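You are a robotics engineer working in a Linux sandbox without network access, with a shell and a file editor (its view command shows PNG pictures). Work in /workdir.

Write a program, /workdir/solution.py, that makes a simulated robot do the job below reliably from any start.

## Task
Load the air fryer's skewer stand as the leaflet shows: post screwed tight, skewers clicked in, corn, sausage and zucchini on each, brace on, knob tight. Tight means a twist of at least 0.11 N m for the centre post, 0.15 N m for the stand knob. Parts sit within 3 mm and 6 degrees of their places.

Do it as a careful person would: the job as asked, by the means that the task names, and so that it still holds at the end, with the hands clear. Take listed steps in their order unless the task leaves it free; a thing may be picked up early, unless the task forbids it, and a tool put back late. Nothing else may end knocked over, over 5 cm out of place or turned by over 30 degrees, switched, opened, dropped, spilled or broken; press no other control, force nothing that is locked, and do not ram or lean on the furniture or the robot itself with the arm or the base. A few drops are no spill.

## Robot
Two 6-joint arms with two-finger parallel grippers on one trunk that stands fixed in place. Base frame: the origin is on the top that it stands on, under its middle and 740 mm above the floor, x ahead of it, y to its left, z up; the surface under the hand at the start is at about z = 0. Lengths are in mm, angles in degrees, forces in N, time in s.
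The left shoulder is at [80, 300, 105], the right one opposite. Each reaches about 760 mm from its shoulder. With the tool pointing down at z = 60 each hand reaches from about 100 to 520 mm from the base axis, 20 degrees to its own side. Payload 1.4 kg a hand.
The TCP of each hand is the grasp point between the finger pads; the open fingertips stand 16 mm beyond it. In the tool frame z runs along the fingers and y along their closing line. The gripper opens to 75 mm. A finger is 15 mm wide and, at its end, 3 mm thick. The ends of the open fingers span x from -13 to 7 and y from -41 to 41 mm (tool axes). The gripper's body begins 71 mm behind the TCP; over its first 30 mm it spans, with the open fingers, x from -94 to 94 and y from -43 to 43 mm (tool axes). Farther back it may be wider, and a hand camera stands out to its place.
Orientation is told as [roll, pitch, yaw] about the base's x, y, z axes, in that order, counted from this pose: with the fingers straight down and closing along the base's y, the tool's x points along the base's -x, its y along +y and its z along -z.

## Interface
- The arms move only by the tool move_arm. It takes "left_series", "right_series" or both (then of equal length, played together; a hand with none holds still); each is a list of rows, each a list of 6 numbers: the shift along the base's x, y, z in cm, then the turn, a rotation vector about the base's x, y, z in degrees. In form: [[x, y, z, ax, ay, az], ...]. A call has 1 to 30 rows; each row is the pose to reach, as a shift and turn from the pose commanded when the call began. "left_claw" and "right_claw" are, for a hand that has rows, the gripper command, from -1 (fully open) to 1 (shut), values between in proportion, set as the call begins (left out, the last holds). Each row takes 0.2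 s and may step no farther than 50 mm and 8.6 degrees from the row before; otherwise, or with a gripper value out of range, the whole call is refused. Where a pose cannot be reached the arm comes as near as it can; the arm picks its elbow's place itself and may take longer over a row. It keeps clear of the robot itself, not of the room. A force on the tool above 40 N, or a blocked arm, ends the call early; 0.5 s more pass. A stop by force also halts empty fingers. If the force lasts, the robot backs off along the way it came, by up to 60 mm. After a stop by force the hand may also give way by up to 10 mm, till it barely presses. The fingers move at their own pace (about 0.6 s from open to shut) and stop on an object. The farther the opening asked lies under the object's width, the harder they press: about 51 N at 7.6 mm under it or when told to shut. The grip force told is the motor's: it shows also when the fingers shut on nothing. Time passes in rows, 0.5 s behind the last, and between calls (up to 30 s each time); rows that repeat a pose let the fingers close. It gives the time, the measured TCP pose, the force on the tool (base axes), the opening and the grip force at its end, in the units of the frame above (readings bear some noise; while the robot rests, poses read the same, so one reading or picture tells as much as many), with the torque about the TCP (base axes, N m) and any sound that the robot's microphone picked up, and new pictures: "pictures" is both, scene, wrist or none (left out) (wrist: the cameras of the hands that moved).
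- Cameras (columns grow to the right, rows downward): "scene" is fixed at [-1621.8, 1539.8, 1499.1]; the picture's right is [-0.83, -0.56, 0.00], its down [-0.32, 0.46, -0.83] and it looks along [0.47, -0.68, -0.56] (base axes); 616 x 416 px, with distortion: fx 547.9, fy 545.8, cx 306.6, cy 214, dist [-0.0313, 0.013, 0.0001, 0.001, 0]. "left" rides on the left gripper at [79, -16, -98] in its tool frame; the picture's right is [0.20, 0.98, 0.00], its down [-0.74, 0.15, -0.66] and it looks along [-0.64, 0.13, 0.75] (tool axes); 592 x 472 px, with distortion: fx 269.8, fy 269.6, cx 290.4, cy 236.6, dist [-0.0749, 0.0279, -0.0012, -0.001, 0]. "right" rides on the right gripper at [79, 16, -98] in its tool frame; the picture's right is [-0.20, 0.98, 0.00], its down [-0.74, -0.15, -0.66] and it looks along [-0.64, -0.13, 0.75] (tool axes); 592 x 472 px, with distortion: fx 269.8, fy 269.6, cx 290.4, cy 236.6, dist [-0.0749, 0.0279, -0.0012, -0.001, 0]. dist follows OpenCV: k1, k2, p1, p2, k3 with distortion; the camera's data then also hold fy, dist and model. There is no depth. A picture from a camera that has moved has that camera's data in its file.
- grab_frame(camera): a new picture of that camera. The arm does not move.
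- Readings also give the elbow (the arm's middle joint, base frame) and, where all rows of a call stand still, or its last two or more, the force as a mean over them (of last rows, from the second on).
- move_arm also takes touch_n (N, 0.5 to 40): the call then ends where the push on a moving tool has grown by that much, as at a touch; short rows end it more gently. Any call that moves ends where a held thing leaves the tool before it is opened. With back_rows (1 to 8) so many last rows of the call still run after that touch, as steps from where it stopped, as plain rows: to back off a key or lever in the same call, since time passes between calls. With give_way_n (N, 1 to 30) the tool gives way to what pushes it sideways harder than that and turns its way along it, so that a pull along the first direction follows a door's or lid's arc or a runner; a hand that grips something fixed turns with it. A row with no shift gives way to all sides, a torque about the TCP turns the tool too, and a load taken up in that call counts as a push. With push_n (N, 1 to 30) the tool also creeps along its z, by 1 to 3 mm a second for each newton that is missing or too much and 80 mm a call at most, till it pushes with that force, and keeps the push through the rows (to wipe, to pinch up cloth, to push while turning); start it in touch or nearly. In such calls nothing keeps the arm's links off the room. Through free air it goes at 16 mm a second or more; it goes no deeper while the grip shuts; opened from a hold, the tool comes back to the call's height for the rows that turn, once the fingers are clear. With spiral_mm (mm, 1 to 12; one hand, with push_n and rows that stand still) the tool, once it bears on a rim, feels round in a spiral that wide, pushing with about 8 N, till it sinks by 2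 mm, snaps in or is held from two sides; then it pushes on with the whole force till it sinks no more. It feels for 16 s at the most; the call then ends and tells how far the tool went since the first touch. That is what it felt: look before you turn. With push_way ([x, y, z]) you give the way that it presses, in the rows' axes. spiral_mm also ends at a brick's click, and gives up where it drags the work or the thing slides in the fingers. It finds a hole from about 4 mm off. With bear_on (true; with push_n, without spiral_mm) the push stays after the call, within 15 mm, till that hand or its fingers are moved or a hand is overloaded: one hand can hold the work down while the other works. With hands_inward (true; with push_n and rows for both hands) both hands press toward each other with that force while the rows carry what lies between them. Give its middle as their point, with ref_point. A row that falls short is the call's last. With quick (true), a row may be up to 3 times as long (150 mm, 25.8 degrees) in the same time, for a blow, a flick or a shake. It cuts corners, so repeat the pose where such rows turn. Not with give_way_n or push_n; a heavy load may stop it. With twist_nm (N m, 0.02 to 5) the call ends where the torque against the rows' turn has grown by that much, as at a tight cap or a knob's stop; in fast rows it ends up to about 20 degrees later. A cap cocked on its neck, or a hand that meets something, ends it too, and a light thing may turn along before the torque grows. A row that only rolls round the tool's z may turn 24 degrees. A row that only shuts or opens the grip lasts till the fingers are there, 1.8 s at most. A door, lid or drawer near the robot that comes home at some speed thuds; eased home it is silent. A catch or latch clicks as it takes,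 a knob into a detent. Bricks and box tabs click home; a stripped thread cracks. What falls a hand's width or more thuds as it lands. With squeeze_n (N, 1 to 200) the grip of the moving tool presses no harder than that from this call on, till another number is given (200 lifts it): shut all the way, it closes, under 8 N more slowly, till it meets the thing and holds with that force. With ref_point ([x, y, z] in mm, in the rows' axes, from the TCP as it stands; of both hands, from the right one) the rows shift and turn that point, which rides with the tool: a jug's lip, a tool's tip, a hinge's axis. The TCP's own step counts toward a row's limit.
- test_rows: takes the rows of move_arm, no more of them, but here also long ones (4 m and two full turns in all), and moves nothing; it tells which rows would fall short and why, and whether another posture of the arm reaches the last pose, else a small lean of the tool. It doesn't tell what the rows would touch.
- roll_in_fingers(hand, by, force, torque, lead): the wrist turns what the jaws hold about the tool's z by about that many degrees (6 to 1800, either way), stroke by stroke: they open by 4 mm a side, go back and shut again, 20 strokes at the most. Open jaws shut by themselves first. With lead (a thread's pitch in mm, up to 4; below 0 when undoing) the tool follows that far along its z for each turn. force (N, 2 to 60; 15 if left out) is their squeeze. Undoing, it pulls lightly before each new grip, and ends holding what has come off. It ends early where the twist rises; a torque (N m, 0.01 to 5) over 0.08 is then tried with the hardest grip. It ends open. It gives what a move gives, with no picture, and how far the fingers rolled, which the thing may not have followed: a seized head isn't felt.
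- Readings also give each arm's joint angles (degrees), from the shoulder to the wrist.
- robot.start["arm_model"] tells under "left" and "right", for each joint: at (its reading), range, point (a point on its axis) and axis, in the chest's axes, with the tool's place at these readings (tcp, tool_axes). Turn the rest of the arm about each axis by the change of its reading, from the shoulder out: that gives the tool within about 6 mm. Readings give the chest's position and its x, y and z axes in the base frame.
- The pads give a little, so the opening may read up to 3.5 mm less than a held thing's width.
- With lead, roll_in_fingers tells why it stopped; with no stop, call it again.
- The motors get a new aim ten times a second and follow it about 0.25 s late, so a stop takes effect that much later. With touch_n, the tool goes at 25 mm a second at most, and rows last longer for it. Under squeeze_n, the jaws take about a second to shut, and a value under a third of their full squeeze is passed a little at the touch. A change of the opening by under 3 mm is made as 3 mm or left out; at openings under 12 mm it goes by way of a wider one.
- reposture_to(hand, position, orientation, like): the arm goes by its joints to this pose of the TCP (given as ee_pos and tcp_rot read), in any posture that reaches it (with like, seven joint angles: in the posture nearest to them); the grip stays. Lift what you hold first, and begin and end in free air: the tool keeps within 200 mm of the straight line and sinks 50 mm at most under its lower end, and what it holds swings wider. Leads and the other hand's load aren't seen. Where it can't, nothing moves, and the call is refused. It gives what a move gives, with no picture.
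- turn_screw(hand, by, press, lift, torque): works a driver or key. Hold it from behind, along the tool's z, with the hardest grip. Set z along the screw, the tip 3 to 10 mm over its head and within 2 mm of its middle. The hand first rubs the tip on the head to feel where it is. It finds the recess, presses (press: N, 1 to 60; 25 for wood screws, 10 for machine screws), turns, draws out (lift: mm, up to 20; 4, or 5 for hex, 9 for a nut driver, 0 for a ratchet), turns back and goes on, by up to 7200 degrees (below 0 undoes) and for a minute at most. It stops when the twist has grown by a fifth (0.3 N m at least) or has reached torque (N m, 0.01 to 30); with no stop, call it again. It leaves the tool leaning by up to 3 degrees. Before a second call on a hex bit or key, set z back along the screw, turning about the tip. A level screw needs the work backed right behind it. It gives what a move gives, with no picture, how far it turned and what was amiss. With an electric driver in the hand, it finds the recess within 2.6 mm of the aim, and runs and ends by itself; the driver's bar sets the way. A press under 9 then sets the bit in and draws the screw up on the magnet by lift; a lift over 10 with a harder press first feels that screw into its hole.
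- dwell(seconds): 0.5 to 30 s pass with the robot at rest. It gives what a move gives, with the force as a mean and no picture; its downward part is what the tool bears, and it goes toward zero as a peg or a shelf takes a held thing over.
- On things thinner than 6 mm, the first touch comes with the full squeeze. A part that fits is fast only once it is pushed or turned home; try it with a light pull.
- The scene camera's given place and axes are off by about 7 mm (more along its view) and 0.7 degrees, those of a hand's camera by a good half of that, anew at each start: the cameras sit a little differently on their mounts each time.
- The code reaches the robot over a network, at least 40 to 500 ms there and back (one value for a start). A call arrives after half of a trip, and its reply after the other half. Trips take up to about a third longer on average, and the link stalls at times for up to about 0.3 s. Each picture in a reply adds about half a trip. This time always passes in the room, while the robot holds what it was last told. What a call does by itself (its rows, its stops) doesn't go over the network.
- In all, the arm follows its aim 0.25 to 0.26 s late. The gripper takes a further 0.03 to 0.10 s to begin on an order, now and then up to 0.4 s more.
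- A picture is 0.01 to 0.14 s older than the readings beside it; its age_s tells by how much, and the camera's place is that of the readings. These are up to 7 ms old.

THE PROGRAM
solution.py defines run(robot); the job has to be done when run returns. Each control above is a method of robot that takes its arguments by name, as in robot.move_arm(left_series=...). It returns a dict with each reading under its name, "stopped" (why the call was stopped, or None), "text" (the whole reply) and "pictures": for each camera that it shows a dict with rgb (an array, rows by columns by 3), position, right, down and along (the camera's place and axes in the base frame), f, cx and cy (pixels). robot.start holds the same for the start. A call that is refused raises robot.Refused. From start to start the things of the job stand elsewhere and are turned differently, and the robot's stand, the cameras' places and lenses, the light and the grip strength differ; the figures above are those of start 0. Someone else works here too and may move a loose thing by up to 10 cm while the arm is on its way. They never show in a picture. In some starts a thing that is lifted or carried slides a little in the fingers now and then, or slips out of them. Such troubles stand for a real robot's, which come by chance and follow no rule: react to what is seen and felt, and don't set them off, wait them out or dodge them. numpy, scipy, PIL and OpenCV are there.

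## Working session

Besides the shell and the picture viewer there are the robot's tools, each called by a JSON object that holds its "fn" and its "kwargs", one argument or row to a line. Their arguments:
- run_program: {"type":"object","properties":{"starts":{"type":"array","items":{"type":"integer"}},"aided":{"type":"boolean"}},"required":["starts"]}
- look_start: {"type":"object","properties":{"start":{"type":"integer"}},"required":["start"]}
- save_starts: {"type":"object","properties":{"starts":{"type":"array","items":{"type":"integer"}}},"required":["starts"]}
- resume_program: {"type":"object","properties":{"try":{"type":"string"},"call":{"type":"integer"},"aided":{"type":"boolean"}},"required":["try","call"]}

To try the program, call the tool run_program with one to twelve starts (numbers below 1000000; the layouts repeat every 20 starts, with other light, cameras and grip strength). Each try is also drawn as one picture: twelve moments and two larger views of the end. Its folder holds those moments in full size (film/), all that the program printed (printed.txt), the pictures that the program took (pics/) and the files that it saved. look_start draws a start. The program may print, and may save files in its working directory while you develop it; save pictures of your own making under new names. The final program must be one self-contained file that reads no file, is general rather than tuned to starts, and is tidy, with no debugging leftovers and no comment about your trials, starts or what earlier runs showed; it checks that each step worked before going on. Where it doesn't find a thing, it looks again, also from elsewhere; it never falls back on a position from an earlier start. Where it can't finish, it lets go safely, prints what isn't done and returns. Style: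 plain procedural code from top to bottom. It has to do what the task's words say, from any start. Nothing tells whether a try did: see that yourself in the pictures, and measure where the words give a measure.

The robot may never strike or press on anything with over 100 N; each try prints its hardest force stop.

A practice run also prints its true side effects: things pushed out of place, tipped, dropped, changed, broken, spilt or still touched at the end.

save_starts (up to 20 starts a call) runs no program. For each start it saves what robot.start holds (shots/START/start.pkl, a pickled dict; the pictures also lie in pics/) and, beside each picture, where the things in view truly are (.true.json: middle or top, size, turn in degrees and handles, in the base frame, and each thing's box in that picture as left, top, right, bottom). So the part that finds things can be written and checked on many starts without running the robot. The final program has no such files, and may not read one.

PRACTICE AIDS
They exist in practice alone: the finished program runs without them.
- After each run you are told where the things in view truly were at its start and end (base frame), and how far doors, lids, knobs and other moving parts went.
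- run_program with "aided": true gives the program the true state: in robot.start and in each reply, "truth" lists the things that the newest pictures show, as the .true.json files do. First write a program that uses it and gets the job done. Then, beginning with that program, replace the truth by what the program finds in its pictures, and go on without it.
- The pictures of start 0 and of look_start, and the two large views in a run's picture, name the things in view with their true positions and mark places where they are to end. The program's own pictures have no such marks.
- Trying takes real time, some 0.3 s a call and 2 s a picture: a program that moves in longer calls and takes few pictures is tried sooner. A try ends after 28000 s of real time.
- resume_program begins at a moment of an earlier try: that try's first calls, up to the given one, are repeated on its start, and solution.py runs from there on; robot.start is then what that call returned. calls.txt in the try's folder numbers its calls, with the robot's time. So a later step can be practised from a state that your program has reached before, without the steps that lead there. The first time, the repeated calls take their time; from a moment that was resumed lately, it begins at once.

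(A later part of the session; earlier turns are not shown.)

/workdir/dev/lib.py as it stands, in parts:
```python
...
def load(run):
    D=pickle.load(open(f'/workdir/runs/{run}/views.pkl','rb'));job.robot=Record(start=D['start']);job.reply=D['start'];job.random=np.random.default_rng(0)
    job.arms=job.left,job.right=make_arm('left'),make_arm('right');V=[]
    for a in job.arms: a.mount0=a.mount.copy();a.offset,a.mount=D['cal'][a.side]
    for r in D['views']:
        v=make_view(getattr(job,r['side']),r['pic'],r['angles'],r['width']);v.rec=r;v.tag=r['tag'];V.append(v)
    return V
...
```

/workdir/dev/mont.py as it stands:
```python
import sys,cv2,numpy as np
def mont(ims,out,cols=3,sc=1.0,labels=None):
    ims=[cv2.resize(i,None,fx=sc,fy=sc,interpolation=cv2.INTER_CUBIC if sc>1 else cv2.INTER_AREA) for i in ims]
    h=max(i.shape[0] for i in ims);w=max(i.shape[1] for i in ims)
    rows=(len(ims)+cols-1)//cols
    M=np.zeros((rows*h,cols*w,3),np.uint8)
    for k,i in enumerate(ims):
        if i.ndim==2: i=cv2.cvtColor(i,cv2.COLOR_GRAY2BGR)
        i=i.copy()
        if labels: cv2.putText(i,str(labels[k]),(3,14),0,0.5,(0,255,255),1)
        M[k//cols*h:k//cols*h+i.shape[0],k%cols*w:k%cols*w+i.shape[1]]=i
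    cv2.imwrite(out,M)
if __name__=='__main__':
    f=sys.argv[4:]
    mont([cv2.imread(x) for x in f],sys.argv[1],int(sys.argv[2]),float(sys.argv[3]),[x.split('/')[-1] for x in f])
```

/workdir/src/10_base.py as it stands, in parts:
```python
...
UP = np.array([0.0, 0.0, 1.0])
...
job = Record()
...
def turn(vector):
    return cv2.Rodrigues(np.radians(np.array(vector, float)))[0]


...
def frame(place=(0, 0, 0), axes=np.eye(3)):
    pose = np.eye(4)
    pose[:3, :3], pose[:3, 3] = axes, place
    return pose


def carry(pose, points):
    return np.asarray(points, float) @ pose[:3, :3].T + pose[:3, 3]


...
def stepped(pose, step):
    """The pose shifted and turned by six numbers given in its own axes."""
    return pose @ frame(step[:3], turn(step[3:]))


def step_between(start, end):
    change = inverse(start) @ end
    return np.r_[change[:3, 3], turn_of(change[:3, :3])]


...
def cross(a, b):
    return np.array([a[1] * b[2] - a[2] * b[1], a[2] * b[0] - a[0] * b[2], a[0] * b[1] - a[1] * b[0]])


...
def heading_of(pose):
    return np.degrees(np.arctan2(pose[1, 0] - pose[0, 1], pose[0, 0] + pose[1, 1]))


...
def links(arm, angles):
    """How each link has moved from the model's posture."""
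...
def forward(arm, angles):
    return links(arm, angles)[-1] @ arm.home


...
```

```bash
cd /workdir; cat > dev/u9.py <<'E'
exec(open('/workdir/dev/lib.py').read())
def gravity(arm,q):
    ch=links(arm,q);tcp=forward(arm,q)[:3,3]
    P=[carry(ch[2],(arm.points[2]+arm.points[3])/2),carry(ch[5],arm.wrist)*.5+tcp*.5];M=[1.0,1.0]
    out=np.zeros(6)
    for j,(l,ax,o) in enumerate(zip(ch,arm.axes,arm.points)):
        for k,(p,m) in enumerate(zip(P,M)):
            if k==0 and j>2: continue
            out[j]+=(l[:3,:3]@ax)@cross(p-carry(l,o),-UP*m)/400
    return out
for run in sys.argv[1:]:
  V=load(run)
  for arm in job.arms:
    S=pickle.load(open(f'/tmp/S_{run}_{arm.side}.pkl','rb'))
    G=[gravity(arm,a) for a,s in S]
    for name,sig in dict(base={},tilt=dict(tilt=1),tiltz=dict(tilt=1,z=3),sag=dict(sag=2),mount=dict(mount=1),gain=dict(gain=2),tiltmount=dict(tilt=1,mount=1),all=dict(tilt=1,z=3,sag=2,mount=1)).items():
        e=1e-3
        prior=np.r_[[.01,4,4,4,4,4],[1e3]*3,[sig.get('tilt',e)]*2,sig.get('z',e),[sig.get('sag',e)]*6,np.array([1,1,1,.2,.2,.2])*sig.get('mount',e),[sig.get('gain',e)]*6]
        def res(u):
            d=frame([u[6],u[7],u[11]],turn([u[9],u[10],0])@turn([0,0,u[8]]))
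            if True:
                B=frame(arm.points[0]*[1,1,0]);T=B@frame([0,0,u[11]],turn([u[9],u[10],0]))@inverse(B);d=frame([u[6],u[7],0],turn([0,0,u[8]]))
            st=np.array([step_between(d,T@forward(arm,a+u[:6]+u[12:18]*g+u[24:30]*(a-arm.at)/100)@stepped(arm.mount,u[18:24])@s) for (a,s),g in zip(S,G)]);st[:,5]=(st[:,5]+60)%120-60
            return st
        dist=np.array([np.linalg.norm(s[:3,3]) for a,s in S])[:,None]
        W=np.c_[dist/400*[.7,.7,.7]+.2,np.ones_like(dist)*[.2,.2,.2]]
        def f(u): return np.r_[(res(u)/W).ravel(),u/prior]
        last=forward(arm,S[-1][0]+arm.offset)@arm.mount@S[-1][1]
        u=np.r_[0,arm.offset[1:],last[:2,3],heading_of(last),np.zeros(21)]
        r=least_squares(f,u,loss='soft_l1',f_scale=2,x_scale=np.minimum(prior,1));u=r.x
        print(run,arm.side,f'{name:10s} cost {r.cost:6.1f}','med',np.median(np.abs(res(u)),0),'off',u[1:6],'dish',u[6:9],*([ 'tilt',u[9:12]] if 'tilt' in sig else []),*(['sag',u[12:18]] if 'sag' in sig else []),*(['mount',u[18:24]] if 'mount' in sig else []),*(['gain',u[24:]] if 'gain' in sig else []))
E
timeout 500 python3 dev/u9.py 007_start28 006_start22 | cut -c1-290
```

```text
007_start28 left base       cost   54.1 med [0.9  0.83 0.33 0.1  0.17 0.25] off [ 0.42 -0.2  -0.09  0.32 -3.46] dish [297.27 -14.25  10.15]
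007_start28 left tilt       cost   25.7 med [1.04 0.48 0.36 0.05 0.17 0.11] off [ 0.19 -0.12 -0.13 -0.42 -2.84] dish [294.26 -16.79  10.53] tilt [ 0.81 -0.76  0.  ]
007_start28 left tiltz      cost   25.6 med [1.03 0.46 0.36 0.05 0.18 0.11] off [ 0.19 -0.03 -0.22 -0.41 -2.83] dish [294.28 -16.76  10.54] tilt [ 0.82 -0.75  0.48]
007_start28 left sag        cost   47.8 med [0.85 0.56 0.63 0.14 0.14 0.19] off [-0.18  0.57 -0.21  0.42 -3.32] dish [296.91 -13.42  10.27] sag [-0.    0.29 -0.51  0.95 -1.28  1.23]
007_start28 left mount      cost   43.7 med [1.07 0.59 0.35 0.12 0.14 0.24] off [ 0.46 -0.58  0.24  0.36 -3.51] dish [297.03 -14.57  10.07] mount [-0.31 -1.65  0.34  0.06  0.01  0.06]
007_start28 left gain       cost   44.9 med [0.8  0.52 0.77 0.13 0.15 0.08] off [ 0.56 -0.32 -0.14  0.38 -3.42] dish [300.62 -12.25  10.69] gain [-1.06  0.17 -0.28 -0.67 -0.09 -0.02]
007_start28 left tiltmount  cost   22.3 med [0.78 0.37 0.25 0.06 0.18 0.11] off [ 0.15 -0.11 -0.1  -0.39 -2.86] dish [293.97 -16.56  10.49] tilt [ 0.81 -0.7  -0.  ] mount [-0.24 -0.41 -0.46 -0.02 -0.03  0.02]
007_start28 left all        cost   19.7 med [0.8  0.44 0.22 0.03 0.14 0.11] off [ 0.02 -0.01 -0.38 -0.39 -2.8 ] dish [293.64 -16.13  10.56] tilt [ 0.69 -0.83  1.09] sag [-0.    0.14  0.19  1.41  1.12  0.06] mount [-0.18 -0.7  -0.14  0.05 -0.04  0.  ]
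007_start28 right base       cost  126.9 med [0.84 0.69 1.47 0.58 0.57 0.1 ] off [ 0.12  0.32  2.44  3.61 -0.39] dish [288.29 -20.74  10.11]
007_start28 right tilt       cost   36.7 med [0.52 0.71 0.38 0.08 0.08 0.13] off [ 0.99  0.46  2.32  3.55 -0.23] dish [286.85 -21.36  10.  ] tilt [-0.17 -1.41 -0.  ]
007_start28 right tiltz      cost   32.4 med [0.51 0.73 0.49 0.11 0.13 0.15] off [ 0.97 -0.06  2.82  3.54 -0.16] dish [286.82 -20.96   9.95] tilt [-0.15 -1.45 -2.73]
007_start28 right sag        cost   74.0 med [0.72 0.69 0.38 0.25 0.2  0.12] off [-1.26  0.25  2.26  4.45  0.06] dish [289.64 -22.49   9.61] sag [ 0.    1.02  0.25  1.94 -4.11 -2.12]
007_start28 right mount      cost  106.8 med [0.95 0.73 0.63 0.34 0.41 0.08] off [ 0.43 -0.87  3.23  4.03 -0.43] dish [290.95 -19.75  10.03] mount [-0.42 -2.25  2.22  0.33  0.01  0.06]
007_start28 right gain       cost   70.0 med [0.97 0.61 0.63 0.17 0.25 0.07] off [ 0.4   0.21  2.29  4.46 -0.49] dish [290.34 -21.9   10.  ] gain [ 0.17  1.06 -0.03 -0.88  2.09  0.35]
007_start28 right tiltmount  cost   35.4 med [0.49 0.66 0.32 0.08 0.15 0.11] off [ 1.06  0.46  2.36  3.56 -0.24] dish [286.78 -21.57   9.94] tilt [-0.15 -1.46 -0.  ] mount [-0.29  0.09 -0.06 -0.03  0.07  0.09]
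007_start28 right all        cost   25.2 med [0.21 0.53 0.49 0.07 0.17 0.11] off [ 0.74  0.31  2.75  3.5  -0.34] dish [285.61 -22.28  10.  ] tilt [ 0.11 -1.64 -2.06] sag [-0.    0.3  -0.11  1.3   2.2  -0.75] mount [ 0.03 -0.37  0.08  0.03  0.08  0.06]
006_start22 left base       cost   47.9 med [0.49 0.94 0.53 0.2  0.16 0.08] off [ 1.06 -2.   -2.05  1.11 -2.91] dish [315.59 -76.55  -4.89]
006_start22 left tilt       cost   45.1 med [0.39 0.82 0.79 0.19 0.13 0.07] off [ 0.46 -2.12 -1.91  1.12 -2.98] dish [316.21 -76.98  -4.94] tilt [0.4  0.48 0.  ]
006_start22 left tiltz      cost   39.8 med [0.58 0.8  0.53 0.18 0.1  0.08] off [ 0.39 -1.09 -2.82  1.05 -2.92] dish [316.21 -78.03  -4.94] tilt [0.49 0.41 4.62]
006_start22 left sag        cost   39.1 med [0.67 0.8  0.24 0.11 0.12 0.1 ] off [ 0.4  -2.87 -1.69  1.14 -2.8 ] dish [314.02 -74.54  -4.77] sag [ 0.    0.35  0.94 -0.22  1.2  -0.74]
006_start22 left mount      cost   40.4 med [0.59 0.52 0.7  0.17 0.18 0.11] off [ 0.77 -1.57 -2.18  1.22 -2.66] dish [314.97 -74.62  -4.66] mount [-0.79  0.07 -1.05 -0.12 -0.1   0.01]
006_start22 left gain       cost   41.9 med [0.92 0.89 0.47 0.1  0.14 0.07] off [ 0.91 -1.77 -1.76  1.11 -2.84] dish [312.28 -74.74  -4.97] gain [ 0.35  1.23  0.36 -0.49 -0.37 -0.02]
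006_start22 left tiltmount  cost   38.6 med [0.66 0.41 0.72 0.22 0.1  0.09] off [ 0.28 -1.73 -2.04  1.23 -2.75] dish [315.71 -75.22  -4.73] tilt [0.36 0.42 0.  ] mount [-0.81  0.22 -0.98 -0.07 -0.1   0.01]
006_start22 left all        cost   32.4 med [0.59 0.71 0.37 0.15 0.09 0.08] off [-0.3  -1.46 -2.56  1.26 -2.64] dish [315.67 -75.44  -4.63] tilt [0.5  0.45 3.33] sag [ 0.    0.31  0.4   0.45 -0.29 -0.78] mount [-0.66 -0.09 -0.16 -0.08 -0.08  0.01]
006_start22 right base       cost   26.2 med [0.6  0.66 0.77 0.1  0.11 0.1 ] off [-0.55  0.49  2.74  0.72  0.65] dish [286.46 -80.65  -4.73]
006_start22 right tilt       cost   18.6 med [0.32 0.54 0.29 0.09 0.05 0.13] off [-0.    0.49  2.55  0.5   0.89] dish [286.38 -79.17  -4.83] tilt [-0.3  -0.57 -0.  ]
006_start22 right tiltz      cost   17.2 med [0.32 0.54 0.32 0.1  0.06 0.11] off [ 0.17 -0.16  3.06  0.58  0.9 ] dish [286.52 -79.64  -4.87] tilt [-0.22 -0.62 -2.55]
006_start22 right sag        cost   19.5 med [0.34 0.61 0.75 0.07 0.06 0.13] off [-0.31  1.57  2.39  0.93  0.8 ] dish [288.25 -80.71  -4.86] sag [ 0.   -0.09 -1.2   1.67 -1.22  0.48]
006_start22 right mount      cost   24.6 med [0.58 0.59 0.61 0.09 0.09 0.09] off [-0.43  0.42  2.68  0.68  0.56] dish [286.82 -79.95  -4.61] mount [ 0.14 -0.77 -0.16 -0.01 -0.05 -0.07]
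006_start22 right gain       cost   23.2 med [0.43 0.72 0.69 0.09 0.05 0.11] off [-0.79  0.63  2.59  0.9   0.8 ] dish [287.4  -80.73  -4.82] gain [ 0.35 -0.72 -0.58 -0.51  0.38 -0.08]
006_start22 right tiltmount  cost   17.3 med [0.27 0.63 0.27 0.05 0.07 0.13] off [0.01 0.54 2.47 0.44 0.88] dish [286.27 -78.78  -4.77] tilt [-0.3  -0.61 -0.  ] mount [ 0.19 -0.42 -0.02 -0.05 -0.07 -0.08]
006_start22 right all        cost   14.4 med [0.26 0.67 0.2  0.06 0.11 0.11] off [0.22 1.05 2.45 0.65 0.91] dish [287.15 -79.78  -4.86] tilt [-0.12 -0.62 -0.89] sag [ 0.   -0.07 -0.74  1.08 -0.17 -0.02] mount [ 0.22 -0.46 -0.22 -0.04 -0.04 -0.06]
```

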